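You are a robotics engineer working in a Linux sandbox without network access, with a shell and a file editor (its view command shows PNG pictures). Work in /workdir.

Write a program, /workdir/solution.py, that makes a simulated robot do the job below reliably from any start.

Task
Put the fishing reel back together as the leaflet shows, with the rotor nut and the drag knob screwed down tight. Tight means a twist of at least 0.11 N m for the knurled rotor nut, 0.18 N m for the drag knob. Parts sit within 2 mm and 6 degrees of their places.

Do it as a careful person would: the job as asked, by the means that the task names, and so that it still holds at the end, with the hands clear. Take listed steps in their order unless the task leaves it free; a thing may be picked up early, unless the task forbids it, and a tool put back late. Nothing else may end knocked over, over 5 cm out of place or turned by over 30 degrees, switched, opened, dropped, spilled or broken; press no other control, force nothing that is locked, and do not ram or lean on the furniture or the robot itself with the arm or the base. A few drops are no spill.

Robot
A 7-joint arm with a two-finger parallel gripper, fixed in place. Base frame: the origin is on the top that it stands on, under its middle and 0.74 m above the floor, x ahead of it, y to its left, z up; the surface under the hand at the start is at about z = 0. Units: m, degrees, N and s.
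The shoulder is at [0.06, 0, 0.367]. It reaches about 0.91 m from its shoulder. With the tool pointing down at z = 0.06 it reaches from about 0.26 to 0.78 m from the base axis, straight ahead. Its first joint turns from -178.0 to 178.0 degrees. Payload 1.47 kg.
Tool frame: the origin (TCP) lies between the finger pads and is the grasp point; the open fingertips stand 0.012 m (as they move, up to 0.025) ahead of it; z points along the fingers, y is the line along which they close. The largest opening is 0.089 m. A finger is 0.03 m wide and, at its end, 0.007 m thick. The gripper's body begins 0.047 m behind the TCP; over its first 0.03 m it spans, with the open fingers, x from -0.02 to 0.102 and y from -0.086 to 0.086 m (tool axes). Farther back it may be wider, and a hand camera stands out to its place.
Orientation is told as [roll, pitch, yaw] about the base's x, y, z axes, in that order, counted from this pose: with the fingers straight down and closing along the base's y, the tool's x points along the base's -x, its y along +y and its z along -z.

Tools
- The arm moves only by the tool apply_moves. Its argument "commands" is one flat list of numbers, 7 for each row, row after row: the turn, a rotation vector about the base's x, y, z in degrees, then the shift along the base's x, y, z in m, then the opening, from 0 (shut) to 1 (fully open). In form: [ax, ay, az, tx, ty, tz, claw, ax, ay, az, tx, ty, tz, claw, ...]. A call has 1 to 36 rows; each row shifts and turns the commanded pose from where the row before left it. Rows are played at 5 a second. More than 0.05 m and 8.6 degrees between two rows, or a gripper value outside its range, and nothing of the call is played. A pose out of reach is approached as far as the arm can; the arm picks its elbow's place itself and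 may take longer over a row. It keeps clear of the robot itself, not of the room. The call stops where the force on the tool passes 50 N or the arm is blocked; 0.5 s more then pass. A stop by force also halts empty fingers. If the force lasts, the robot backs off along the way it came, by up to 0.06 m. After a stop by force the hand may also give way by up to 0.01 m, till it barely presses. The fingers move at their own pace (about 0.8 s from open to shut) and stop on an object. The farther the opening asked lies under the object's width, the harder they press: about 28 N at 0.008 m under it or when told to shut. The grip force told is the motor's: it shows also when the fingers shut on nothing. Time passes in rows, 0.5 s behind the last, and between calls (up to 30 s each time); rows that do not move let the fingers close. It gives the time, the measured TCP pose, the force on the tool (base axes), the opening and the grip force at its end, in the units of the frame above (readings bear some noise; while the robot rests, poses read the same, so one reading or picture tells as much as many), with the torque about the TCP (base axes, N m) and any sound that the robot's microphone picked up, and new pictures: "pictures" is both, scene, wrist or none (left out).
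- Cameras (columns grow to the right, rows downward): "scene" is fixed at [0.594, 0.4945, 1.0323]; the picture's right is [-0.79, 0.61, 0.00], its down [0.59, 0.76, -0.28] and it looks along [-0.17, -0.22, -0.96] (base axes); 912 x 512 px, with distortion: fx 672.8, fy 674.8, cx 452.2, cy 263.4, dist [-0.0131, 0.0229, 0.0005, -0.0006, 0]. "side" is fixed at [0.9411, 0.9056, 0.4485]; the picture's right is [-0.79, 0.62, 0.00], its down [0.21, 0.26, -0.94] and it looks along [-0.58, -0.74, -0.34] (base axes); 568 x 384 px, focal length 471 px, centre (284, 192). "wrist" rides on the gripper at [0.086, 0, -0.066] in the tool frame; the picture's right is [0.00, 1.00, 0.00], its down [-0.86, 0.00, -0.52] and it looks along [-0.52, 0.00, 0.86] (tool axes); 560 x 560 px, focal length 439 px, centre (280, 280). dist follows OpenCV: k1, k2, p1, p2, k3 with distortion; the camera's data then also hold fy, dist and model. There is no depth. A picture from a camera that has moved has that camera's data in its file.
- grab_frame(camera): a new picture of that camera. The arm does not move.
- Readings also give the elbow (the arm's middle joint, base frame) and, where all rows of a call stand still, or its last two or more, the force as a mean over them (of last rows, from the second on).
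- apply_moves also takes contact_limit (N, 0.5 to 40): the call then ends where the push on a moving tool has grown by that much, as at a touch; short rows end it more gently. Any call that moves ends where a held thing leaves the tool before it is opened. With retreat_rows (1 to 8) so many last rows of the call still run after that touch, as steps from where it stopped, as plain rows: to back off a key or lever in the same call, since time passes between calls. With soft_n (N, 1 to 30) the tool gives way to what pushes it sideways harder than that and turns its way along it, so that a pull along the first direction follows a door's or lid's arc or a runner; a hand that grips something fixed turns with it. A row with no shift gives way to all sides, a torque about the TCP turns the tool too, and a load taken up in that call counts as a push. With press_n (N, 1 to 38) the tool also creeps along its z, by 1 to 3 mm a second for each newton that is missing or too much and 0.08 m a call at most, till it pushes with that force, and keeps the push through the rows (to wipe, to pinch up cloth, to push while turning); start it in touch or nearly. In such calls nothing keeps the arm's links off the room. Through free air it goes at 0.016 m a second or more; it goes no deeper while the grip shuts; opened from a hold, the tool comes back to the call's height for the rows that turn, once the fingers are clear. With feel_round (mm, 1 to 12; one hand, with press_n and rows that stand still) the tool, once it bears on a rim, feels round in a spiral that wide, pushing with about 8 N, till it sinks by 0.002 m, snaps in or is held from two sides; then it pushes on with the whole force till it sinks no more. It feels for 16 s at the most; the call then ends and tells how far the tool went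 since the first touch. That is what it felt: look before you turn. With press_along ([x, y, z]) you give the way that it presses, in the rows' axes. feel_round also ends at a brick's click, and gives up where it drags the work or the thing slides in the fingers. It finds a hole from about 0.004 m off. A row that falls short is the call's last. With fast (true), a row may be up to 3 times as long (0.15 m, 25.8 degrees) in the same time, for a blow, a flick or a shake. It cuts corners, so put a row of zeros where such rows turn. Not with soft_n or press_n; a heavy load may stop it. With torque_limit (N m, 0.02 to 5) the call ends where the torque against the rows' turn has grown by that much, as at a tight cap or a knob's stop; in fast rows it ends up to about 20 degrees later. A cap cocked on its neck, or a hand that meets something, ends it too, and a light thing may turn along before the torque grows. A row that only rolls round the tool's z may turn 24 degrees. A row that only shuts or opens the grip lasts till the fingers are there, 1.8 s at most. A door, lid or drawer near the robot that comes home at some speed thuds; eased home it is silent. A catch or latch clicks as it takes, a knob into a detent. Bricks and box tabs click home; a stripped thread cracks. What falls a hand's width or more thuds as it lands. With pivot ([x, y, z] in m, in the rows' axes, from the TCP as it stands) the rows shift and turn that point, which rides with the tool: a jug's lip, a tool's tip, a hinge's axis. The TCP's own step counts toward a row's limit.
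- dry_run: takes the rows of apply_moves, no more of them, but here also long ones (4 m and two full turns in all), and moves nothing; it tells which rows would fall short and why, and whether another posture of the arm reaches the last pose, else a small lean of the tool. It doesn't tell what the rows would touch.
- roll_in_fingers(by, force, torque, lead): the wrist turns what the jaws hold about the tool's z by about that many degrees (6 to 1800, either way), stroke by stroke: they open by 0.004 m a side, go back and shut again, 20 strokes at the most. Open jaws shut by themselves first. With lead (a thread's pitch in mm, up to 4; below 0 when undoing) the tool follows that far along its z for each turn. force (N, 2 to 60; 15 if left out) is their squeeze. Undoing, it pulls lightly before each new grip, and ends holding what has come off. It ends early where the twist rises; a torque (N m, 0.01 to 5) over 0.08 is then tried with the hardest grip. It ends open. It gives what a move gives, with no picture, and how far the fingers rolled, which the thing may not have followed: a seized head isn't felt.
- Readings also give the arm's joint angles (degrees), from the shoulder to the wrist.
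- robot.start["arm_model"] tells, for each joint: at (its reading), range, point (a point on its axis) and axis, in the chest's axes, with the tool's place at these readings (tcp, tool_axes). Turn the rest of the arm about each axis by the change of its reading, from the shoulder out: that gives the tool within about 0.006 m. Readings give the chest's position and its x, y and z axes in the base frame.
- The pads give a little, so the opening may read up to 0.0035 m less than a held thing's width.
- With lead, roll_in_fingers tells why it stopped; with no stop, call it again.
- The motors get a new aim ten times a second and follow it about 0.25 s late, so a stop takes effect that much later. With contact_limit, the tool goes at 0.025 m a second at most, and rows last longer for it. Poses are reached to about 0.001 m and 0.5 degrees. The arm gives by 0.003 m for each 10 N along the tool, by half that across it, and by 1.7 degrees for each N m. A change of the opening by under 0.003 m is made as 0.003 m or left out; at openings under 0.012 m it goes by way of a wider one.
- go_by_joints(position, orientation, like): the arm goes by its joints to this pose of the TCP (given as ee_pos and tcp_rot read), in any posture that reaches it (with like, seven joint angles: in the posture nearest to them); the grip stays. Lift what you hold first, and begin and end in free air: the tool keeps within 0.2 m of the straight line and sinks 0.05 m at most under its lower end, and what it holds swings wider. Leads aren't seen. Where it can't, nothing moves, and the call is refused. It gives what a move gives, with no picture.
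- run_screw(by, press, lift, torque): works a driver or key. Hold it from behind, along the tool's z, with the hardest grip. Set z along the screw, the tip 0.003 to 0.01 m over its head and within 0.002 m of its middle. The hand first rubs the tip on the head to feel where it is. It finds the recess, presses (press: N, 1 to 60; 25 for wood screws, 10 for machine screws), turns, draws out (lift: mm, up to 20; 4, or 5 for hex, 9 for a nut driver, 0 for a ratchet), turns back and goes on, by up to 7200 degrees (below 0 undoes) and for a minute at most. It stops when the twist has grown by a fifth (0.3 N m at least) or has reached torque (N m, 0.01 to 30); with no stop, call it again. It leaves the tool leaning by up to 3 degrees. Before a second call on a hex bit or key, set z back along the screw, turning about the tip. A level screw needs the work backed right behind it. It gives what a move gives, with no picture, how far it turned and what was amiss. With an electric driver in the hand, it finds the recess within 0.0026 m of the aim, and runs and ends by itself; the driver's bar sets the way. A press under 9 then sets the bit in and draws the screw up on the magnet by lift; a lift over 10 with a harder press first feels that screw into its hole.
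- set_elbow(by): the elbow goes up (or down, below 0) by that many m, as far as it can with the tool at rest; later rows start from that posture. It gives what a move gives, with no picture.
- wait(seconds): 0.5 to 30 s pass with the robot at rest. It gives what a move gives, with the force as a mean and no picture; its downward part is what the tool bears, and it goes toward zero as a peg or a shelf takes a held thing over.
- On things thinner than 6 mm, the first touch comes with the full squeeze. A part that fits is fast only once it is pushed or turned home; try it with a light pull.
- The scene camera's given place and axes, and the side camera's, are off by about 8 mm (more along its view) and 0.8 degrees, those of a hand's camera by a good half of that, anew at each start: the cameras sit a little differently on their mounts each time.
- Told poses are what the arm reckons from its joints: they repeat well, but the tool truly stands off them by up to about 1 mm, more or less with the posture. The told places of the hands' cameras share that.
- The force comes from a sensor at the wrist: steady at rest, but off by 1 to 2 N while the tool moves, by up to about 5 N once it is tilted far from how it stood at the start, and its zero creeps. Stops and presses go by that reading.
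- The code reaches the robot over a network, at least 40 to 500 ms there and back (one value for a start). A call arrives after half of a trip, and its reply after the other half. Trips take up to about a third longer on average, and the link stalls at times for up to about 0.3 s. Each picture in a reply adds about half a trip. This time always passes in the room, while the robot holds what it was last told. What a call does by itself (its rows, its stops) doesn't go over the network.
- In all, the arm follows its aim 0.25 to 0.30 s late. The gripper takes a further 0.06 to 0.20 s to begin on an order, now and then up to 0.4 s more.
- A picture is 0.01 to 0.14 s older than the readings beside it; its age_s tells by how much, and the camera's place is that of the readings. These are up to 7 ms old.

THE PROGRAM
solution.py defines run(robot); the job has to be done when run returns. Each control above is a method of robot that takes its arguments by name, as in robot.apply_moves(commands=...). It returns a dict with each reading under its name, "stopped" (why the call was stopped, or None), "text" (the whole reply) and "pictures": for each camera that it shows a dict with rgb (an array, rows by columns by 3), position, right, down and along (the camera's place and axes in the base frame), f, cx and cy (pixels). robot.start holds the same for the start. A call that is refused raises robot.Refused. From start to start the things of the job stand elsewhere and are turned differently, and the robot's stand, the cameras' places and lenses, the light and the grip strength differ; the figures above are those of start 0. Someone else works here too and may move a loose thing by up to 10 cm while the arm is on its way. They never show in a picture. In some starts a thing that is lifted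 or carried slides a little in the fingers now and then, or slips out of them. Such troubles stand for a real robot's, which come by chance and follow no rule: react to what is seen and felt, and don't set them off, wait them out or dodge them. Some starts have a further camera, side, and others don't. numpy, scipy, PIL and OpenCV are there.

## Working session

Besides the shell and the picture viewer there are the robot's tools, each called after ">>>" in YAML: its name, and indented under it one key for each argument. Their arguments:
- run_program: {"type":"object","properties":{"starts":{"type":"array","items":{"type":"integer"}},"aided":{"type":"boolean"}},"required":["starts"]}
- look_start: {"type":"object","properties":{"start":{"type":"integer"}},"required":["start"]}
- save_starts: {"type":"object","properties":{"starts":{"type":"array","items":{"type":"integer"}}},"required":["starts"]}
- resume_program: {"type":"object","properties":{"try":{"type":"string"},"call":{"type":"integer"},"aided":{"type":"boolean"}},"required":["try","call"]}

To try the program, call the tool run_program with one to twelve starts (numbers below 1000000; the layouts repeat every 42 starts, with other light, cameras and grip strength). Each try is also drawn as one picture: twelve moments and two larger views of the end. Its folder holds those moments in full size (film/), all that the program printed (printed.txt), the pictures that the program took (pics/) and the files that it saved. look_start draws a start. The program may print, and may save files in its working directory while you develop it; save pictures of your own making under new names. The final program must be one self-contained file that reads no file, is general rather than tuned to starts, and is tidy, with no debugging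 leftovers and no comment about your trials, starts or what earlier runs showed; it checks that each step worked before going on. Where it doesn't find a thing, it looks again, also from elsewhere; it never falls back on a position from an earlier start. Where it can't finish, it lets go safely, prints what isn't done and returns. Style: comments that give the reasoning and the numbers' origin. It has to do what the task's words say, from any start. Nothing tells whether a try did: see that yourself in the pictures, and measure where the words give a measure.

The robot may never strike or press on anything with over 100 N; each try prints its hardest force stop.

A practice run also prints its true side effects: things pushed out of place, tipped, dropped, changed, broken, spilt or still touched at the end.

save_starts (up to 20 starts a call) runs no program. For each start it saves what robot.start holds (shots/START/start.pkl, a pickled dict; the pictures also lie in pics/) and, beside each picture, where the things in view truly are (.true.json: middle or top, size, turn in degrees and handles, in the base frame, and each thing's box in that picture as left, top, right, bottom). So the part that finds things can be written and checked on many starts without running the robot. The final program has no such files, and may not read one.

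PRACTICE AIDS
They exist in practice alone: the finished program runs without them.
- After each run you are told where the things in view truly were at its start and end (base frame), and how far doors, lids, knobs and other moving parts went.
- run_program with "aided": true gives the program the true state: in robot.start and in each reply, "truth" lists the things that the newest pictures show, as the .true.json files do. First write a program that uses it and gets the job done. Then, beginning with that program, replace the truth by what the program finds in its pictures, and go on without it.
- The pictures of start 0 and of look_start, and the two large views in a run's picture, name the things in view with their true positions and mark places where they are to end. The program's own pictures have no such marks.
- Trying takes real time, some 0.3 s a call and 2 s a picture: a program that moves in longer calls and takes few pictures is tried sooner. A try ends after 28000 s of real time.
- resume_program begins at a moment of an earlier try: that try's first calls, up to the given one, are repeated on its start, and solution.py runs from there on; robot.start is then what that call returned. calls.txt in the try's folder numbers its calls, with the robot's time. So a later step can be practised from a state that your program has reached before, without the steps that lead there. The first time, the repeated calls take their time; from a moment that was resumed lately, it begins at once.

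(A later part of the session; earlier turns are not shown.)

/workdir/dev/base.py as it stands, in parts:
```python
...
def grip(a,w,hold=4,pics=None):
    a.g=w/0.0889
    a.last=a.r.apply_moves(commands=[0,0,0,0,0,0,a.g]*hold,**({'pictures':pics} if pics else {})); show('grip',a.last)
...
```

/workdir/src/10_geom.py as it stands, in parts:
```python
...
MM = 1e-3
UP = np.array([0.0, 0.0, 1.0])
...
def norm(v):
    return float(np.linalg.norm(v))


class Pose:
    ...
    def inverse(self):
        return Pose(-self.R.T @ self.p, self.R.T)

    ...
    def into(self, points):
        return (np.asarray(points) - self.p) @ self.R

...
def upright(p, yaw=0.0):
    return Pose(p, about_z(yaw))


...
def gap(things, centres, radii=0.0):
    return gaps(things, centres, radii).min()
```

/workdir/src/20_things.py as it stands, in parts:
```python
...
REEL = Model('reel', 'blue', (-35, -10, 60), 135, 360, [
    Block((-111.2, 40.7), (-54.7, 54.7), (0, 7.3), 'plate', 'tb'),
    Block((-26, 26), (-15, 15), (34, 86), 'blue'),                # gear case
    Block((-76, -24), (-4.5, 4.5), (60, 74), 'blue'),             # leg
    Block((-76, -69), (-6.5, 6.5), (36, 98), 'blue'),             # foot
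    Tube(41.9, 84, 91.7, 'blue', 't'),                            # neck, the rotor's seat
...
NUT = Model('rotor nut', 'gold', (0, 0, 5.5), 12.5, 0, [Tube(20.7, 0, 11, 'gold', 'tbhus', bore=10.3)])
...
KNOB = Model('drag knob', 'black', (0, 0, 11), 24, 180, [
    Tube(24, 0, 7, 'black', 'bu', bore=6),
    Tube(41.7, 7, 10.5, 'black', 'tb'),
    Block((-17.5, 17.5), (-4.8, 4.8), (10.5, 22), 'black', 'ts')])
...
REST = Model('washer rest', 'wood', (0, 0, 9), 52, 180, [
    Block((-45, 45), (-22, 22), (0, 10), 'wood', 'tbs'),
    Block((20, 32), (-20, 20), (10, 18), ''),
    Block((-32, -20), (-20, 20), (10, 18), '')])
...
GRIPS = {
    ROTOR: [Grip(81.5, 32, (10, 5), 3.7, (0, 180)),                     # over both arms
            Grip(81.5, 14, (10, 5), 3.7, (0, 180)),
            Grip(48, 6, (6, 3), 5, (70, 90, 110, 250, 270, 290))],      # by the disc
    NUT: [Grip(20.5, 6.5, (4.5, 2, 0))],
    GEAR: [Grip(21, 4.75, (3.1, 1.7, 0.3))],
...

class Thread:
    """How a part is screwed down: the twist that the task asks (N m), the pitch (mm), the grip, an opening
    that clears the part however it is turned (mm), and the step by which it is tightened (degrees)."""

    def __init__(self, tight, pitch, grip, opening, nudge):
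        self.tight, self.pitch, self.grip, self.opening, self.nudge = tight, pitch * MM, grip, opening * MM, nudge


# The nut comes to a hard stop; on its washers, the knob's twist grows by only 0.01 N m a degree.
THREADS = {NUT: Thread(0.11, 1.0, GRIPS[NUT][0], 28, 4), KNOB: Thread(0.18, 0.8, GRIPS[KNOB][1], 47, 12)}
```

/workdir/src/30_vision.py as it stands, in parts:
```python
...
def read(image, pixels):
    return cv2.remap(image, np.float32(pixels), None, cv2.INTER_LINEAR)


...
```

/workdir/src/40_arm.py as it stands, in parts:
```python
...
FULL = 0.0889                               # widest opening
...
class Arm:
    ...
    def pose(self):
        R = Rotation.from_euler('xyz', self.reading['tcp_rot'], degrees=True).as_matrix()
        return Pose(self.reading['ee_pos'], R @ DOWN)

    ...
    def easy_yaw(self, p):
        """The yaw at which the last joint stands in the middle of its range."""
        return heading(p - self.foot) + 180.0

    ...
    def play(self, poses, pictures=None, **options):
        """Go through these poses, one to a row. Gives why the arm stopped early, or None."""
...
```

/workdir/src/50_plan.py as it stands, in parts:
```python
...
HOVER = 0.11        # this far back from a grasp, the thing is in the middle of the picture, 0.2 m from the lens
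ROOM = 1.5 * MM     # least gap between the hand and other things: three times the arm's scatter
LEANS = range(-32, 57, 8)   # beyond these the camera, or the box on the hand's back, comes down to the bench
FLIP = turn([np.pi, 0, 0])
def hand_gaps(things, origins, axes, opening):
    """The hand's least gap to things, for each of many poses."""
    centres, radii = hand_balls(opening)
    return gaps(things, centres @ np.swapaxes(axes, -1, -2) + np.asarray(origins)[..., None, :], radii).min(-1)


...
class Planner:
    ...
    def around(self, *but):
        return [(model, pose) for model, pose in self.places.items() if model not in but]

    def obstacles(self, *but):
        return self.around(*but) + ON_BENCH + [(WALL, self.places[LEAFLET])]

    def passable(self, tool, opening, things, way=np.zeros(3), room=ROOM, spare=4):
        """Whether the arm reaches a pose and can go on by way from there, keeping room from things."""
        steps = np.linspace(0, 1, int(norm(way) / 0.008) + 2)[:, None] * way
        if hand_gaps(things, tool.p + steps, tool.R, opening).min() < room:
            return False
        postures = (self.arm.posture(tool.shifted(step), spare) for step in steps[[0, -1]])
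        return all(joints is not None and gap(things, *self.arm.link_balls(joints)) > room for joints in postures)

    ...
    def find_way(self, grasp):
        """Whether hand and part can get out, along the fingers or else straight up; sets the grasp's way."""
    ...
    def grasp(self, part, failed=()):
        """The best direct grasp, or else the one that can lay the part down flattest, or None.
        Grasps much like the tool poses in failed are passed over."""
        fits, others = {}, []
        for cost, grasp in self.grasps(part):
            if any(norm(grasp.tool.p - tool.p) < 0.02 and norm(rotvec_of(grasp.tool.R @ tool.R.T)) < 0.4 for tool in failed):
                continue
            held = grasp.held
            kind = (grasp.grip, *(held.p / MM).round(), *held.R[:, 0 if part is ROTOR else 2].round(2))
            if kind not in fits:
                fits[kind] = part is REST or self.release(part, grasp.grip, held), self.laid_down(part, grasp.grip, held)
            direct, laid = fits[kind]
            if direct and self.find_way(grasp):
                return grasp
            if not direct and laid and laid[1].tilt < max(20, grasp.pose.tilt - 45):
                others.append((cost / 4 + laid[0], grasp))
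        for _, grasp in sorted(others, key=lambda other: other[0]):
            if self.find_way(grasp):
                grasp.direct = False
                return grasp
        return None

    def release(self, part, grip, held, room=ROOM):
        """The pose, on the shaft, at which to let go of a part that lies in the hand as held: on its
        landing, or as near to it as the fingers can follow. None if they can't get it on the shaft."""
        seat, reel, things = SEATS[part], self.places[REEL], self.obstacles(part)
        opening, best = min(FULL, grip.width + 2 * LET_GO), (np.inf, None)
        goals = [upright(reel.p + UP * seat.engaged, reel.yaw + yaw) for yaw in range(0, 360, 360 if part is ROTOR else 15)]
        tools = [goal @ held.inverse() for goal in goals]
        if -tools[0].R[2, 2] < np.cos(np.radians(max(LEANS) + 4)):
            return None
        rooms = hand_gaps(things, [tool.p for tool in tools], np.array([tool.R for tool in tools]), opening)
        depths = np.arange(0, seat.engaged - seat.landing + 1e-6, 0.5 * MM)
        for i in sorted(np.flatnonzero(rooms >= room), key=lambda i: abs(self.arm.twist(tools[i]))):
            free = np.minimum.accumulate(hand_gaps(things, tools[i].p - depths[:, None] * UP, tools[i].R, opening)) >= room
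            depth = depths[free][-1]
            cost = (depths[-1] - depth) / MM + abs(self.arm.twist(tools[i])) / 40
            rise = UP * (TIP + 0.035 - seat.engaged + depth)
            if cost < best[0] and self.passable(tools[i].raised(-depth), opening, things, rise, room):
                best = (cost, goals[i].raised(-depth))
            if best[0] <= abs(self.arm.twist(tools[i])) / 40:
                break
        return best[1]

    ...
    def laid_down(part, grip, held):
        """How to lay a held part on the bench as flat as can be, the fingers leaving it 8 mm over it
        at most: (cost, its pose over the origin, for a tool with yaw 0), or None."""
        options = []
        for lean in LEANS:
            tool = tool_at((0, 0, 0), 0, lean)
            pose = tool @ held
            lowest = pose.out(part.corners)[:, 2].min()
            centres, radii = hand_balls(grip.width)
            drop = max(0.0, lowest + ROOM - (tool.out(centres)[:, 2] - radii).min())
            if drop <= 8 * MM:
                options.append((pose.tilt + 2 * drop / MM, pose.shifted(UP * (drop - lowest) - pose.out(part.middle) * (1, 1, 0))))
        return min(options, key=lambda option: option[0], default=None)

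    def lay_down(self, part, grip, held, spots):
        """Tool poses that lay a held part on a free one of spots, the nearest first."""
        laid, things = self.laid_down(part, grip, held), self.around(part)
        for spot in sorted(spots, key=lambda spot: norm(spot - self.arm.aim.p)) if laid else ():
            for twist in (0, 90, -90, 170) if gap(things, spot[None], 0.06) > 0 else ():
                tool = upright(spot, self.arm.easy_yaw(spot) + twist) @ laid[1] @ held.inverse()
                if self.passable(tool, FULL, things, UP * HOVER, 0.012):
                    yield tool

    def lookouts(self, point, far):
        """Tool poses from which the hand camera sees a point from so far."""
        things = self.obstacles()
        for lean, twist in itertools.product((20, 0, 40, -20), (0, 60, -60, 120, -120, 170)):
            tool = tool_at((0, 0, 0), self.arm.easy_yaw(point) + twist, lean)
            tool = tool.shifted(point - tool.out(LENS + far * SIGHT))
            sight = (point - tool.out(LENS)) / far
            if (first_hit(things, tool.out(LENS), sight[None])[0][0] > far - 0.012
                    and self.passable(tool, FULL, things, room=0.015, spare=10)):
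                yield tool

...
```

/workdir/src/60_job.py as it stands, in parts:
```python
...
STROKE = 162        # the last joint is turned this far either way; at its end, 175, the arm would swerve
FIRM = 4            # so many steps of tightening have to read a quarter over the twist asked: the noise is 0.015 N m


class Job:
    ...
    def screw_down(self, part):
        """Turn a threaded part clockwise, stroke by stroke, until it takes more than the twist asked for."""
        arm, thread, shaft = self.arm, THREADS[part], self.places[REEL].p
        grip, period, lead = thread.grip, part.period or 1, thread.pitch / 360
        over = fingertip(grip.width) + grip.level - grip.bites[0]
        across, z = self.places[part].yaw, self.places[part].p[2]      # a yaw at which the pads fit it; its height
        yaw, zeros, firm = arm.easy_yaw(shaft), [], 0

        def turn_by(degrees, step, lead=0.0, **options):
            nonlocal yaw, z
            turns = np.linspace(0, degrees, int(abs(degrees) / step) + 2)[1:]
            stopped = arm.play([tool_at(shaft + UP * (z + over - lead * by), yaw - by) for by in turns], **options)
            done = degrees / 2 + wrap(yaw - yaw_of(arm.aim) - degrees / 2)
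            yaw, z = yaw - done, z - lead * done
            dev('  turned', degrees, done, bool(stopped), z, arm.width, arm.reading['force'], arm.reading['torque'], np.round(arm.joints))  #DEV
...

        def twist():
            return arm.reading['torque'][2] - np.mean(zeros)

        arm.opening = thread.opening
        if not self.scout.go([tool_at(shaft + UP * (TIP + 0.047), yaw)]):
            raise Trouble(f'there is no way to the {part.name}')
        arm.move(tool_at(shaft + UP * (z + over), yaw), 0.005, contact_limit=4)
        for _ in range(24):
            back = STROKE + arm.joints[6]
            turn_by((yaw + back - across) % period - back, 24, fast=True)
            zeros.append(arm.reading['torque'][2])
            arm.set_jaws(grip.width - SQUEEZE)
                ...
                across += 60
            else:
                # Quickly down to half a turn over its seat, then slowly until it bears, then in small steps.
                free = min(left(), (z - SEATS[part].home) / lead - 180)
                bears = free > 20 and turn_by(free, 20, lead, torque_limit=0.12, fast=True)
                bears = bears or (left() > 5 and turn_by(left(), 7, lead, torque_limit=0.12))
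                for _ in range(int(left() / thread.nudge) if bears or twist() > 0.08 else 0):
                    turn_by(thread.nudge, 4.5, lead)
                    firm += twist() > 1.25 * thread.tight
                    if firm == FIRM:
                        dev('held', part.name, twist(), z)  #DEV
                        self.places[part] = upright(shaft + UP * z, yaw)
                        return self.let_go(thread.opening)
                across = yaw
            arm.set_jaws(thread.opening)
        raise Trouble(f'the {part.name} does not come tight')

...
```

```bash
cd /workdir
python3 - <<'EOF'
p='src/20_things.py'; s=open(p).read()
a=s.index("class Thread:")
s=s[:a]+'''class Thread:
    """How a part is screwed down: the twist that the task asks and the one aimed at (N m), the pitch (mm), the
    grip, an opening that clears the part however it is turned (mm), and the step of tightening (degrees)."""

    def __init__(self, tight, firm, pitch, grip, opening, nudge):
        self.tight, self.firm, self.pitch = tight, firm, pitch * MM
        self.grip, self.opening, self.nudge = grip, opening * MM, nudge


# The nut comes to a stop soon after it bears. The knob squeezes its washers for three
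# quarters of a turn first, and takes about 0.4 N m by the time it is right down.
THREADS = {NUT: Thread(0.11, 0.165, 1.0, GRIPS[NUT][0], 28, 3), KNOB: Thread(0.18, 0.43, 0.8, GRIPS[KNOB][1], 47, 10)}
'''
open(p,'w').write(s)

p='src/60_job.py'; s=open(p).read()
s=s.replace("FIRM = 4            # so many steps of tightening have to read a quarter over the twist asked: the noise is 0.015 N m\n","")
s=s.replace("yaw, zeros, firm = arm.easy_yaw(shaft), [], 0","yaw, zeros, nudges = arm.easy_yaw(shaft), [], 0")
s=s.replace("""        def twist():
            return arm.reading['torque'][2] - np.mean(zeros)
""","""        def twist():
            return arm.reading['torque'][2] - np.mean(zeros)

        def withstands(least):
            # A thread under load creeps on for some seconds, so only a twist that lasts at rest counts.
            for _ in range(6):
                if twist() < least:
                    return False
                arm.play([arm.aim] * 7)
            return True
""")
s=s.replace("""                    firm += twist() > 1.25 * thread.tight
                    if firm == FIRM:
""","""                    nudges += 1
                    if withstands(thread.firm if nudges < 40 else 1.2 * thread.tight):     # by then the pads slip
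""")
open(p,'w').write(s)

p='src/50_plan.py'; s=open(p).read()
s=s.replace("LEANS = range(-32, 57, 8)   # beyond these the camera, or the box on the hand's back, comes down to the bench",
"LEANS = range(-40, 73, 8)   # beyond these the camera, or the box on the hand's back, comes down to the bench")
s=s.replace("""                fits[kind] = part is REST or self.release(part, grasp.grip, held), self.laid_down(part, grasp.grip, held)
            direct, laid = fits[kind]
            if direct and self.find_way(grasp):
                return grasp
            if not direct and laid and laid[1].tilt < max(20, grasp.pose.tilt - 45):
                others.append((cost / 4 + laid[0], grasp))
""","""                fits[kind] = part is REST or self.release(part, grasp.grip, held), self.laid_down(part, grasp.grip, held)[:1]
            direct, laid = fits[kind]
            if direct and self.find_way(grasp):
                return grasp
            others += [(cost / 4 + more, grasp) for more, pose in laid if not direct and pose.tilt < max(20, grasp.pose.tilt - 45)]
""")
s=s.replace("if -tools[0].R[2, 2] < np.cos(np.radians(max(LEANS) + 4)):","if tools[0].tilt < 120:")
s=s.replace('''        """How to lay a held part on the bench as flat as can be, the fingers leaving it 8 mm over it
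        at most: (cost, its pose over the origin, for a tool with yaw 0), or None."""''','''        """The ways to lay a held part on the bench, the fingers leaving it 8 mm over it at most:
        (cost, its pose over the origin for a tool with yaw 0), the flattest first."""''')
s=s.replace("        return min(options, key=lambda option: option[0], default=None)","        return sorted(options, key=lambda option: option[0])")
a=s.index("    def lay_down("); b=s.index("    def lookouts(")
s=s[:a]+'''    def lay_down(self, part, grip, held, spots):
        """Tool poses that lay a held part on a free one of spots: near ones first, but well away from
        the bench's front edge, which lies on the reel's side away from the rod stub."""
        things, reel = self.obstacles(part), self.places[REEL]
        spots = [spot for spot in spots if gap(self.around(part), spot[None], 0.06) > 0]
        spots.sort(key=lambda spot: norm(spot - self.arm.aim.p) + 3 * max(0.0, reel.into(spot)[0] + 0.03))
        for (_, laid), spot in itertools.product(self.laid_down(part, grip, held)[:4], spots):
            for twist in (0, 45, -45, 90, -90, 170):
                tool = upright(spot, self.arm.easy_yaw(spot) + twist) @ laid @ held.inverse()
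                if (hand_gaps(self.around(part), tool.p, tool.R, FULL) > 0.012
                        and self.passable(tool, grip.width, things, UP * HOVER, MM)):
                    yield tool
                    break

'''+s[b:]
open(p,'w').write(s)
EOF
grep -n "spots" src/55_scout.py; grep -h ' spots ' runs/026*/log.txt | awk '{printf "%s ",$3}'
```

```text
17:        self.spots = []                                                         # bare places on the bench
76:                self.spots.append(spot)
77:        dev('spots', len(self.spots))  #DEV
25 25 20 25 25 19 25 25 33 27 22 23 
```

```bash
cd /workdir && ls -la src dev && wc -l src/* && cat dev/mk.sh && cat dev/hooks.py
```

```text
dev:
total 17024
drwxr-xr-x 2 agent agent    4096 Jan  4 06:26 .
drwxr-xr-x 8 agent agent    4096 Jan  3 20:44 ..
-rw-r--r-- 1 agent agent    6009 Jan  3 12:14 base.py
-rw-r--r-- 1 agent agent    2673 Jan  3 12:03 cal.py
-rw-r--r-- 1 agent agent    4174 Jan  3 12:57 cal14.pkl
-rw-r--r-- 1 agent agent    1900 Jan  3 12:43 col0.py
-rw-r--r-- 1 agent agent    3214 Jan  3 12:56 dims.py
-rw-r--r-- 1 agent agent    3416 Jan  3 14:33 drop.py
-rw-r--r-- 1 agent agent     807 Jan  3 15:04 dropdata.py
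-rw-r--r-- 1 agent agent    1561 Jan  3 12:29 e1.py
-rw-r--r-- 1 agent agent     898 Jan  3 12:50 e2.py
-rw-r--r-- 1 agent agent     994 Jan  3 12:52 e3.py
-rw-r--r-- 1 agent agent    3707 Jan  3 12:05 eng.py
-rw-r--r-- 1 agent agent    1894 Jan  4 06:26 hooks.py
-rw-r--r-- 1 agent agent     962 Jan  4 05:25 inhand.py
-rw-r--r-- 1 agent agent    2467 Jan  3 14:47 lab1.py
-rw-r--r-- 1 agent agent     739 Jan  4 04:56 lab2.py
-rw-r--r-- 1 agent agent     907 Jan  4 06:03 lab3.py
-rw-r--r-- 1 agent agent    1029 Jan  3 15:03 landed.py
-rw-r--r-- 1 agent agent     187 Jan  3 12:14 last.sh
-rw-r--r-- 1 agent agent    3890 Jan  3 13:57 lib.py
-rw-r--r-- 1 agent agent     346 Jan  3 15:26 log.sh
-rw-r--r-- 1 agent agent 1283959 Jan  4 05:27 m.png
-rw-r--r-- 1 agent agent    1584 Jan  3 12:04 m1.py
-rw-r--r-- 1 agent agent 2549185 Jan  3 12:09 m2.png
-rw-r--r-- 1 agent agent     957 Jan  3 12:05 m2.py
-rw-r--r-- 1 agent agent    1886 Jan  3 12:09 m3.py
-rw-r--r-- 1 agent agent     818 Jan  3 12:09 m4.py
-rw-r--r-- 1 agent agent     170 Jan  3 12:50 mk.sh
-rw-r--r-- 1 agent agent     596 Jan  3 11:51 mont.py
-rw-r--r-- 1 agent agent     684 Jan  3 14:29 moved.py
-rw-r--r-- 1 agent agent    4142 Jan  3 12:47 reels.pkl
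-rw-r--r-- 1 agent agent     387 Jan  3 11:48 sheet.py
-rw-r--r-- 1 agent agent 3341113 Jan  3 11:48 sheet0.png
-rw-r--r-- 1 agent agent 3295320 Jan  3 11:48 sheet12.png
-rw-r--r-- 1 agent agent 3350789 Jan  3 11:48 sheet24.png
-rw-r--r-- 1 agent agent 3400323 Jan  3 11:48 sheet36.png
-rw-r--r-- 1 agent agent     846 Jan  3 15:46 slides.py
-rw-r--r-- 1 agent agent     888 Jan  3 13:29 state.py
-rw-r--r-- 1 agent agent     272 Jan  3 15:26 sum.sh
-rw-r--r-- 1 agent agent     882 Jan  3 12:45 t1.py
-rw-r--r-- 1 agent agent     958 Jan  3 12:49 t2.py
-rw-r--r-- 1 agent agent    1340 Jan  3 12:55 t3.py
-rw-r--r-- 1 agent agent    1061 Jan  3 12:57 t4.py
-rw-r--r-- 1 agent agent     626 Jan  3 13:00 t5.py
-rw-r--r-- 1 agent agent    1753 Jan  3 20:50 t6.py
-rw-r--r-- 1 agent agent    2368 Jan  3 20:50 t6b.py
-rw-r--r-- 1 agent agent    1017 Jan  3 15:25 t7.py
-rw-r--r-- 1 agent agent    1155 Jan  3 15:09 t8.py
-rw-r--r-- 1 agent agent     913 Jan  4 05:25 t9.py
-rw-r--r-- 1 agent agent     768 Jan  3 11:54 truth.py

src:
total 116
drwxr-xr-x 2 agent agent  4096 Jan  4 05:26 .
drwxr-xr-x 8 agent agent  4096 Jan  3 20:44 ..
-rw-r--r-- 1 agent agent 10311 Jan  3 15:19 10_geom.py
-rw-r--r-- 1 agent agent  7718 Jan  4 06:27 20_things.py
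-rw-r--r-- 1 agent agent 10234 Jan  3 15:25 30_vision.py
-rw-r--r-- 1 agent agent  9321 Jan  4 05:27 35_edges.py
-rw-r--r-- 1 agent agent 10851 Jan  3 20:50 40_arm.py
-rw-r--r-- 1 agent agent 14788 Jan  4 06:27 50_plan.py
-rw-r--r-- 1 agent agent 12893 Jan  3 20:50 55_scout.py
-rw-r--r-- 1 agent agent 16960 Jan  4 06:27 60_job.py
  261 src/10_geom.py
  135 src/20_things.py
  184 src/30_vision.py
  150 src/35_edges.py
  217 src/40_arm.py
  245 src/50_plan.py
  230 src/55_scout.py
  328 src/60_job.py
 1750 total
cd /workdir; cat src/*.py $@ > solution.py; python3 -m pyflakes solution.py 2>/dev/null; python3 -c "import ast;ast.parse(open('solution.py').read())"; wc -l solution.py


import pickle, time, traceback
_D = dict(lines=[], views=[], job=None, t0=time.time())
def _f(x):
    if isinstance(x, Pose):
        t = f' tilt {x.tilt:.1f}' if 0.05 < x.tilt < 90 else (f' lean {180 - x.tilt:.1f}' if x.tilt >= 90 else '')
        return '<%.1f %.1f %.1f y%.1f%s>' % (*(x.p * 1000), yaw_of(x) if x.tilt >= 90 else x.yaw, t)
    if isinstance(x, (float, np.floating)): return f'{x:.4g}'
    if isinstance(x, (np.ndarray, list, tuple)): return '[' + ' '.join(_f(y) for y in x) + ']'
    if isinstance(x, str): return x[:140]
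    return str(x)
def dev(*a):
    _D['lines'].append('%6.1f ' % _D['job'].arm.reading['time_s'] + ' '.join(_f(x) for x in a))
def dev_begin(job):
    _D['job'] = job; play = job.arm.play
    def guarded(*a, **k):
        if job.arm.reading['time_s'] > 2500 or time.time() - _D['t0'] > 3000: raise RuntimeError('watchdog')
        r = play(*a, **k)
        t = job.arm.reading['text']
        for l in t.split('\n'):
            if 'sound' in l.lower() or 'heard' in l.lower(): dev('SOUND', l)
        return r
    job.arm.play = guarded
def dev_view(scout, view):
    arm = scout.arm; P = lambda p: (p.p, p.R)
    _D['views'].append(dict(told=P(view.told), mount=P(scout.mount), tool=P(arm.pose), width=arm.width, t=arm.reading['time_s'],
                            places={m.name: P(p) for m, p in scout.places.items()}, truth=arm.reading.get('truth'), held=_D['job'].held and P(_D['job'].held)))
    dev('LOOK', len(_D['views']) - 1, arm.pose, np.round(arm.reading['joint angles']))
def dev_end():
    dev('END real', time.time() - _D['t0'], 'cpu', time.process_time())
    open('log.txt', 'w').write('\n'.join(_D['lines']) + '\n' + traceback.format_exc())
    pickle.dump(_D['views'], open('views.pkl', 'wb'))
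def dev_offset(): return np.zeros(3)
def dev_text(arm): _D['lines'].append('   TEXT ' + arm.reading['text'][:600].replace('\n', ' | '))
```

```bash
cd /workdir && cat src/10_geom.py src/20_things.py
```

```text
import functools
import heapq
import itertools

import cv2
import numpy as np
from scipy import ndimage
from scipy.spatial.transform import Rotation

MM = 1e-3
UP = np.array([0.0, 0.0, 1.0])
NOTHING = np.zeros((0, 3))
CROSS = np.array([(0, 0, 0), (1, 0, 0), (-1, 0, 0), (0, 1, 0), (0, -1, 0)])     # a point and four round it


# ------------------------------------------------------------------ frames

def turn(rotvec):
    """Rotation matrix of a rotation vector in radians."""
    return cv2.Rodrigues(np.asarray(rotvec, float))[0]


def rotvec_of(R):
    return Rotation.from_matrix(R).as_rotvec()


def about_z(degrees):
    return turn(UP * np.radians(degrees))


def about_y(degrees):
    return turn([0.0, np.radians(degrees), 0.0])


def wrap(degrees):
    return (degrees + 180.0) % 360.0 - 180.0


def heading(v):
    return float(np.degrees(np.arctan2(v[1], v[0])))


def norm(v):
    return float(np.linalg.norm(v))


class Pose:
    """A frame: its origin p and its axes, the columns of R."""

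    def __init__(self, p=(0.0, 0.0, 0.0), R=None):
        self.p = np.array(p, float)
        self.R = np.eye(3) if R is None else np.array(R, float)

    def __matmul__(self, other):
        return Pose(self.out(other.p), self.R @ other.R)

    def inverse(self):
        return Pose(-self.R.T @ self.p, self.R.T)

    def out(self, local):
        return np.asarray(local) @ self.R.T + self.p

    def into(self, points):
        return (np.asarray(points) - self.p) @ self.R

    def shifted(self, by):
        return Pose(self.p + by, self.R)

    def turned(self, R, about):
        """This frame turned by R about one of its own points."""
        pivot = self.out(about)
        return Pose(pivot + R @ (self.p - pivot), R @ self.R)

    def raised(self, by):
        return self.shifted(UP * by)

    def at_height(self, z):
        return self.raised(z - self.p[2])

    @property
    def yaw(self):
        return heading(self.R[:, 0])

    @property
    def tilt(self):
        """Angle between the frame's z and the vertical, in degrees."""
        return float(np.degrees(np.arccos(np.clip(self.R[2, 2], -1.0, 1.0))))


def upright(p, yaw=0.0):
    return Pose(p, about_z(yaw))


# ------------------------------------------------------------------ solids
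# Things are modelled as a few tubes and blocks, given in mm in the thing's
# own frame. One model serves three ends: which colour a ray meets, where the
# edges lie in a picture, and how far the hand stays away.

def slab(origin, way, low, high):
    """Stretch (t0, t1) of the rays origin + t * way between two parallel planes."""
    way = np.where(np.abs(way) < 1e-9, 1e-9, way)
    a, b = (low - origin) / way, (high - origin) / way
    return np.minimum(a, b), np.maximum(a, b)


class Tube:
    """An upright cylinder, perhaps bored. sharp names its usable edges:
    t(op rim), b(ottom rim), h(ole's mouth), u(nderside's mouth), s(ides against the background)."""

    def __init__(self, diameter, z0, z1, colour, sharp='', bore=0.0, at=(0.0, 0.0)):
        self.r, self.bore = diameter * MM / 2, bore * MM / 2
        self.z0, self.z1 = z0 * MM, z1 * MM
        self.at = np.array(at, float) * MM
        self.colour, self.sharp = colour, sharp

    def within(self, eye, ways, radius):
        o, d = eye[:2] - self.at, ways[:, :2]
        a, b = (d * d).sum(1) + 1e-12, d @ o
        square = b * b - a * (o @ o - radius ** 2)
        root = np.sqrt(np.maximum(square, 0.0))
        return np.where(square > 0, (-b - root) / a, np.inf), np.where(square > 0, (-b + root) / a, -np.inf)

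    def hit(self, eye, ways):
        """Where each ray first meets the solid (inf where it misses)."""
        t0, t1 = self.within(eye, ways, self.r)
        z0, z1 = slab(eye[2], ways[:, 2], self.z0, self.z1)
        t0, t1 = np.maximum(t0, z0), np.minimum(t1, z1)
        if self.bore:
            h0, h1 = self.within(eye, ways, self.bore)
            t0 = np.where((t0 >= h0) & (t0 < h1), h1, t0)
        return np.where((t0 < t1) & (t0 > 0), t0, np.inf)

    def edges(self, eye):
        """Points on the usable edges and the edges' directions there."""
        points, ways = [NOTHING], [NOTHING]
        for key, radius, z in zip('tbhu', (self.r, self.r, self.bore, self.bore), (self.z1, self.z0) * 2):
            if key in self.sharp:
                a = np.linspace(0, 2 * np.pi, int(np.clip(4 * radius / MM, 20, 64)), endpoint=False)
                points.append(np.c_[self.at + radius * np.c_[np.cos(a), np.sin(a)], np.full(len(a), z)])
                ways.append(np.c_[-np.sin(a), np.cos(a), 0 * a])
        if 's' in self.sharp:
            o = eye[:2] - self.at
            half = np.arccos(min(1.0, self.r / max(norm(o), 1e-9)))
            z = self.z0 + (self.z1 - self.z0) * np.linspace(0.15, 0.85, 10)
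            for a in np.arctan2(o[1], o[0]) + np.array([-half, half]):
                points.append(np.c_[np.tile(self.at + self.r * np.array([np.cos(a), np.sin(a)]), (len(z), 1)), z])
                ways.append(np.tile(UP, (len(z), 1)))
        return np.vstack(points), np.vstack(ways)

    def corners(self):
        a = np.radians(np.arange(0, 360, 15))
        return np.array([(*xy, z) for xy in self.at + self.r * np.c_[np.cos(a), np.sin(a)] for z in (self.z0, self.z1)])

    def distance(self, points):
        out = np.linalg.norm(points[:, :2] - self.at, axis=1) - self.r
        over = np.maximum(self.z0 - points[:, 2], points[:, 2] - self.z1)
        return np.hypot(np.maximum(out, 0), np.maximum(over, 0)) + np.minimum(np.maximum(out, over), 0)


class Block:
    """A box along the axes of frame. sharp: t(op edges), b(ottom edges), s(ide edges)."""

    def __init__(self, x, y, z, colour, sharp='', frame=Pose()):
        self.low, self.high = np.sort(np.array([x, y, z], float).T * MM, axis=0)
        self.colour, self.sharp, self.frame = colour, sharp, frame

    def hit(self, eye, ways):
        t0, t1 = slab(self.frame.into(eye), ways @ self.frame.R, self.low, self.high)
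        t0, t1 = t0.max(1), t1.min(1)
        return np.where((t0 < t1) & (t0 > 0), t0, np.inf)

    def edges(self, eye):
        (x0, y0, z0), (x1, y1, z1) = self.low, self.high
        ring = [(x0, y0), (x1, y0), (x1, y1), (x0, y1), (x0, y0)]
        lines = [((*a, z), (*b, z)) for key, z in (('t', z1), ('b', z0)) if key in self.sharp
                 for a, b in zip(ring, ring[1:])]
        lines += [((*a, z0), (*a, z1)) for a in ring[:4] if 's' in self.sharp]
        points, ways = [NOTHING], [NOTHING]
        for a, b in np.array(lines):
            part = np.linspace(0.1, 0.9, int(np.clip(norm(b - a) / (4 * MM), 4, 24)))[:, None]
            points.append(a + part * (b - a))
            ways.append(np.tile((b - a) / norm(b - a), (len(part), 1)))
        return self.frame.out(np.vstack(points)), np.vstack(ways) @ self.frame.R.T

    def corners(self):
        return self.frame.out(list(itertools.product(*zip(self.low, self.high))))

    def distance(self, points):
        points = self.frame.into(points)
        out = np.maximum(self.low - points, points - self.high)
        return np.linalg.norm(np.maximum(out, 0), axis=1) + np.minimum(out.max(1), 0)


class Rod:
    """A thin stick with round ends from a to b, or a ball. It has no usable edges."""

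    def __init__(self, a, b, diameter, colour):
        self.a, self.span = np.array(a, float) * MM, np.subtract(b, a) * MM
        self.r, self.colour = diameter * MM / 2, colour

    def hit(self, eye, ways):
        to_a = self.a - eye
        start, span = to_a - ways * (ways @ to_a)[:, None], self.span - ways * (ways @ self.span)[:, None]
        part = np.clip(-(start * span).sum(1) / ((span * span).sum(1) + 1e-12), 0, 1)[:, None]
        depth = self.r ** 2 - ((start + part * span) ** 2).sum(1)
        t = ((to_a + part * self.span) * ways).sum(1) - np.sqrt(np.maximum(depth, 0))
        return np.where((depth > 0) & (t > 0), t, np.inf)

    def edges(self, eye):
        return NOTHING, NOTHING

    def corners(self):
        return np.array([end + way * self.r for end in (self.a, self.a + self.span) for way in (*np.eye(3), *-np.eye(3))])

    def distance(self, points):
        part = np.clip((points - self.a) @ self.span / (self.span @ self.span + 1e-12), 0, 1)
        return np.linalg.norm(points - self.a - part[:, None] * self.span, axis=1) - self.r


class Model:
    """A thing's solids, the colour that gives it away, a ball round it (its middle's
    height and its radius, mm) and the turn after which it looks the same (0: round)."""

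    def __init__(self, name, colour, middle, radius, period, solids):
        self.name, self.colour, self.period, self.solids = name, colour, period, solids
        self.middle, self.radius = np.array(middle, float) * MM, radius * MM
        self.corners = np.vstack([solid.corners() for solid in solids])

    def period_at(self, pose):
        """The turn about the vertical after which it looks the same, lying like this."""
        return self.period if abs(pose.R[2, 2]) > 0.999 else 360


def first_hit(things, eye, ways):
    """How far each unit ray goes to the nearest of things, a list of (model, pose), and the colour there."""
    nearest, colour = np.full(len(ways), np.inf), np.full(len(ways), '', 'U5')
    for model, pose in things:
        to_middle = pose.out(model.middle) - eye
        if not (np.linalg.norm(np.cross(ways, to_middle), axis=1) < model.radius).any():
            continue
        local_eye, local_ways = pose.into(eye), ways @ pose.R
        for solid in model.solids:
            t = solid.hit(local_eye, local_ways)
            colour[t < nearest] = solid.colour
            nearest = np.minimum(nearest, t)
    return nearest, colour


def gaps(things, centres, radii=0.0):
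    """How far each of some balls is from things, up to 0.03 m; centres may have any shape."""
    least = np.full(np.shape(centres)[:-1], 0.03) + radii
    for model, pose in things:
        local = pose.into(centres)
        near = np.linalg.norm(local - model.middle, axis=-1) < model.radius + least
        if near.any():
            least[near] = np.minimum(least[near], np.min([s.distance(local[near]) for s in model.solids], axis=0))
    return least - radii


def gap(things, centres, radii=0.0):
    return gaps(things, centres, radii).min()


# ------------------------------------------------------------------ the things
# Sizes are measured from close pictures. A part's origin is the middle of its
# underside. The reel's is the foot of its shaft, with x pointing away from the
# rod stub; the rotor's x points to its bail, so that, as the leaflet's view
# from above shows, its place has the reel's own heading.

REEL = Model('reel', 'blue', (-35, -10, 60), 135, 360, [
    Block((-111.2, 40.7), (-54.7, 54.7), (0, 7.3), 'plate', 'tb'),
    Block((-26, 26), (-15, 15), (34, 86), 'blue'),                # gear case
    Block((-76, -24), (-4.5, 4.5), (60, 74), 'blue'),             # leg
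    Block((-76, -69), (-6.5, 6.5), (36, 98), 'blue'),             # foot
    Tube(41.9, 84, 91.7, 'blue', 't'),                            # neck, the rotor's seat
    Tube(10, 91.7, 116, 'gold', 's'),                             # threaded sleeve
    Tube(6, 116, 152.5, '', 's'),                                 # shaft
    Tube(3.4, 152.5, 154.2, '', 't'),                             # the flat of its chamfered tip
    Tube(25, 7.3, 30, 'wood', at=(-87.8, 0)),                     # rod stub
    Tube(25, 30, 126, 'black', at=(-87.8, 0)),
    Rod((0, -17, 58), (0, -33, 58), 12, 'black'),                 # crank
    Rod((0, -33, 58), (40, -46, 34), 6, ''),
    Rod((40, -64, 34), (40, -68, 34), 27, 'black')])

BAIL = [(38 * np.cos(a), 37 * np.sin(a), 37.5) for a in np.radians(np.linspace(-80, 70, 7))]
ROTOR = Model('rotor', 'blue', (0, 0, 21), 49, 360, [
    Tube(48, 0, 12, 'blue', 'tbhu', bore=10.5),
    Block((-7.5, 7.5), (33.4, 40.3), (0, 42), 'blue', 'ts'),
    Block((-7.5, 7.5), (-40.3, -33.4), (0, 42), 'blue', 'ts'),
    Block((-7.5, 7.5), (22, 33.4), (0, 7), 'blue'),
    Block((-7.5, 7.5), (-33.4, -22), (0, 7), 'blue'),
    Rod((10, 37, 37), (12, 37, 37), 8.5, 'gold')]                 # line roller
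    + [Rod(a, b, 3, '') for a, b in zip(BAIL, BAIL[1:])])

NUT = Model('rotor nut', 'gold', (0, 0, 5.5), 12.5, 0, [Tube(20.7, 0, 11, 'gold', 'tbhus', bore=10.3)])
GEAR = Model('click gear', 'white', (0, 0, 4), 12.5, 0, [Tube(21.4, 0, 8, 'white', 'tbhu', bore=6.4)])
SPOOL = Model('spool', 'gold', (0, 0, 22.5), 38, 0, [
    Tube(58, 0, 24, 'gold', 'bus', bore=53),                      # the hollow skirt
    Tube(53, 23, 24, 'gold', 'u', bore=6.8),
    Tube(52, 24, 42.5, '', bore=29.3),                            # the line, as green as the bench
    Tube(29.3, 24, 33.7, 'gold', 'h', bore=6.8),                  # floor of the recess
    Tube(30, 33.7, 42.5, 'gold', bore=29.2),
    Tube(57, 42.5, 45, 'gold', 'th', bore=29.3)])
FIBRE = Model('fibre washer', 'red', (0, 0, 1.5), 13, 0, [Tube(25, 0, 3, 'red', 'tbh', bore=7)])
STEEL = Model('steel washer', 'steel', (0, 0, 1.5), 13, 0, [Tube(25, 0, 3, 'steel', 'tbh', bore=7)])
KNOB = Model('drag knob', 'black', (0, 0, 11), 24, 180, [
    Tube(24, 0, 7, 'black', 'bu', bore=6),
    Tube(41.7, 7, 10.5, 'black', 'tb'),
    Block((-17.5, 17.5), (-4.8, 4.8), (10.5, 22), 'black', 'ts')])

# The washers lie on the two ribs of a loose wooden rest.
REST = Model('washer rest', 'wood', (0, 0, 9), 52, 180, [
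    Block((-45, 45), (-22, 22), (0, 10), 'wood', 'tbs'),
    Block((20, 32), (-20, 20), (10, 18), ''),
    Block((-32, -20), (-20, 20), (10, 18), '')])
RIBS = [Pose((x * MM, 0, 18 * MM)) for x in (26, -26)]

# The leaflet leans back from its lower edge (the origin) and faces along x. It is
# 420 mm wide; the model adds what its place may be off by.
LEAFLET = Model('leaflet', 'white', (-95, 0, 132), 270, 360, [
    Block((-325, 0), (-218, 218), (-3, 0), 'white', frame=Pose((0, 0, 2 * MM), about_y(54)))])
# The wall stands about 0.3 m behind that edge; it is given in the leaflet's frame.
WALL = Model('wall', '', (-300, 0, 400), 800, 360, [Block((-450, -250), (-600, 600), (0, 800), '')])

# The bench, and the block that the arm stands on, with its foot and its pole.
BENCH = Model('bench', 'green', (0, 0, 0), 5000, 0, [Block((-3000, 3000), (-3000, 3000), (-100, 0), 'green')])
ON_BENCH = [(BENCH, Pose())]
STAND = Model('stand', 'black', (0, 0, 100), 700, 0, [
    Block((-165, 140), (-140, 220), (66, 104), 'black'), Tube(240, 0, 66, ''), Tube(70, 104, 700, '', at=(-110, 170))])


# Besides upright, a fallen part can lie on these faces of its hull: (tilt, heading of the
# side that is down). A washer may lean on something. TWO_SIDED parts go on either way up.
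LYING = {ROTOR: [(180, 0), (119, 180), (68, 0), (92, 160), (92, -160), (125, 45), (125, -45), (90, 90), (90, -90)],
         NUT: [(90, 0)], GEAR: [(90, 0)], SPOOL: [(90, 0), (180, 0)], FIBRE: [(22, 0)], STEEL: [(22, 0)],
         KNOB: [(144, 90), (180, 0), (100, 0)]}
TWO_SIDED = (NUT, GEAR, FIBRE, STEEL)
# The flat tops that it can lie on: bench, plate, washer rest, its ribs, mounted rotor, mounted spool.
LEVELS = np.array([0, 7.3, 10, 18, 104, 146.3]) * MM


class Grip:
    """A way to hold a part (mm). It is width across at the height level; the fingertips go past
    there by one of bites, best first, from slack farther apart a side. The fingers close along
    the part's y, turned by one of yaws (None: any)."""

    def __init__(self, width, level, bites, slack=5, yaws=None):
        self.width, self.level, self.slack, self.yaws = width * MM, level * MM, slack * MM, yaws
        self.bites = np.array(bites) * MM


# The best grip comes first. The fingertips are chamfered by about 1.5 mm, so even
# the least bite leaves 3.5 mm of the part's side between the pads.
GRIPS = {
    ROTOR: [Grip(81.5, 32, (10, 5), 3.7, (0, 180)),                     # over both arms
            Grip(81.5, 14, (10, 5), 3.7, (0, 180)),
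            Grip(48, 6, (6, 3), 5, (70, 90, 110, 250, 270, 290))],      # by the disc
    NUT: [Grip(20.5, 6.5, (4.5, 2, 0))],
    GEAR: [Grip(21, 4.75, (3.1, 1.7, 0.3))],
    SPOOL: [Grip(58, 32, (13,)), Grip(58, 16, (12, 6))],
    FIBRE: [Grip(25, 1.5, (4.5, 3.2, 2))],
    STEEL: [Grip(25, 1.5, (4.5, 3.2, 2))],
    KNOB: [Grip(41.3, 8.75, (6.7, 4.5, 2.3)),                           # by the rim
           Grip(10, 17.5, (5, 2), 8, (0, 180)),                         # by the bar
           Grip(24, 3.5, (3, 1))],                                      # by the boss
    REST: [Grip(44, 6, (4, 2, 0), 5, (0, 180))]}


class Seat:
    """Heights of a part's underside on the shaft (mm): where it ends, where it comes to lie
    when it is put on, and under which it slides down there by itself."""

    def __init__(self, home, landing, engaged):
        self.home, self.landing, self.engaged = home * MM, landing * MM, engaged * MM


# In the order of the leaflet's steps 2 to 8.
SEATS = {ROTOR: Seat(92, 92, 100), NUT: Seat(104, 110, 114.5), GEAR: Seat(116.5, 116.5, 140),
         SPOOL: Seat(101.3, 101.3, 122), FIBRE: Seat(134.5, 134.5, 152.5), STEEL: Seat(137.5, 137.5, 152.5),
         KNOB: Seat(140.5, 145, 150.5)}
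TIP = 0.1545            # height of the shaft's end
LET_GO = 3.5 * MM       # how far each finger goes back to let go


class Thread:
    """How a part is screwed down: the twist that the task asks and the one aimed at (N m), the pitch (mm), the
    grip, an opening that clears the part however it is turned (mm), and the step of tightening (degrees)."""

    def __init__(self, tight, firm, pitch, grip, opening, nudge):
        self.tight, self.firm, self.pitch = tight, firm, pitch * MM
        self.grip, self.opening, self.nudge = grip, opening * MM, nudge


# The nut comes to a stop soon after it bears. The knob squeezes its washers for three
# quarters of a turn first, and takes about 0.4 N m by the time it is right down.
THREADS = {NUT: Thread(0.11, 0.165, 1.0, GRIPS[NUT][0], 28, 3), KNOB: Thread(0.18, 0.43, 0.8, GRIPS[KNOB][1], 47, 10)}
```

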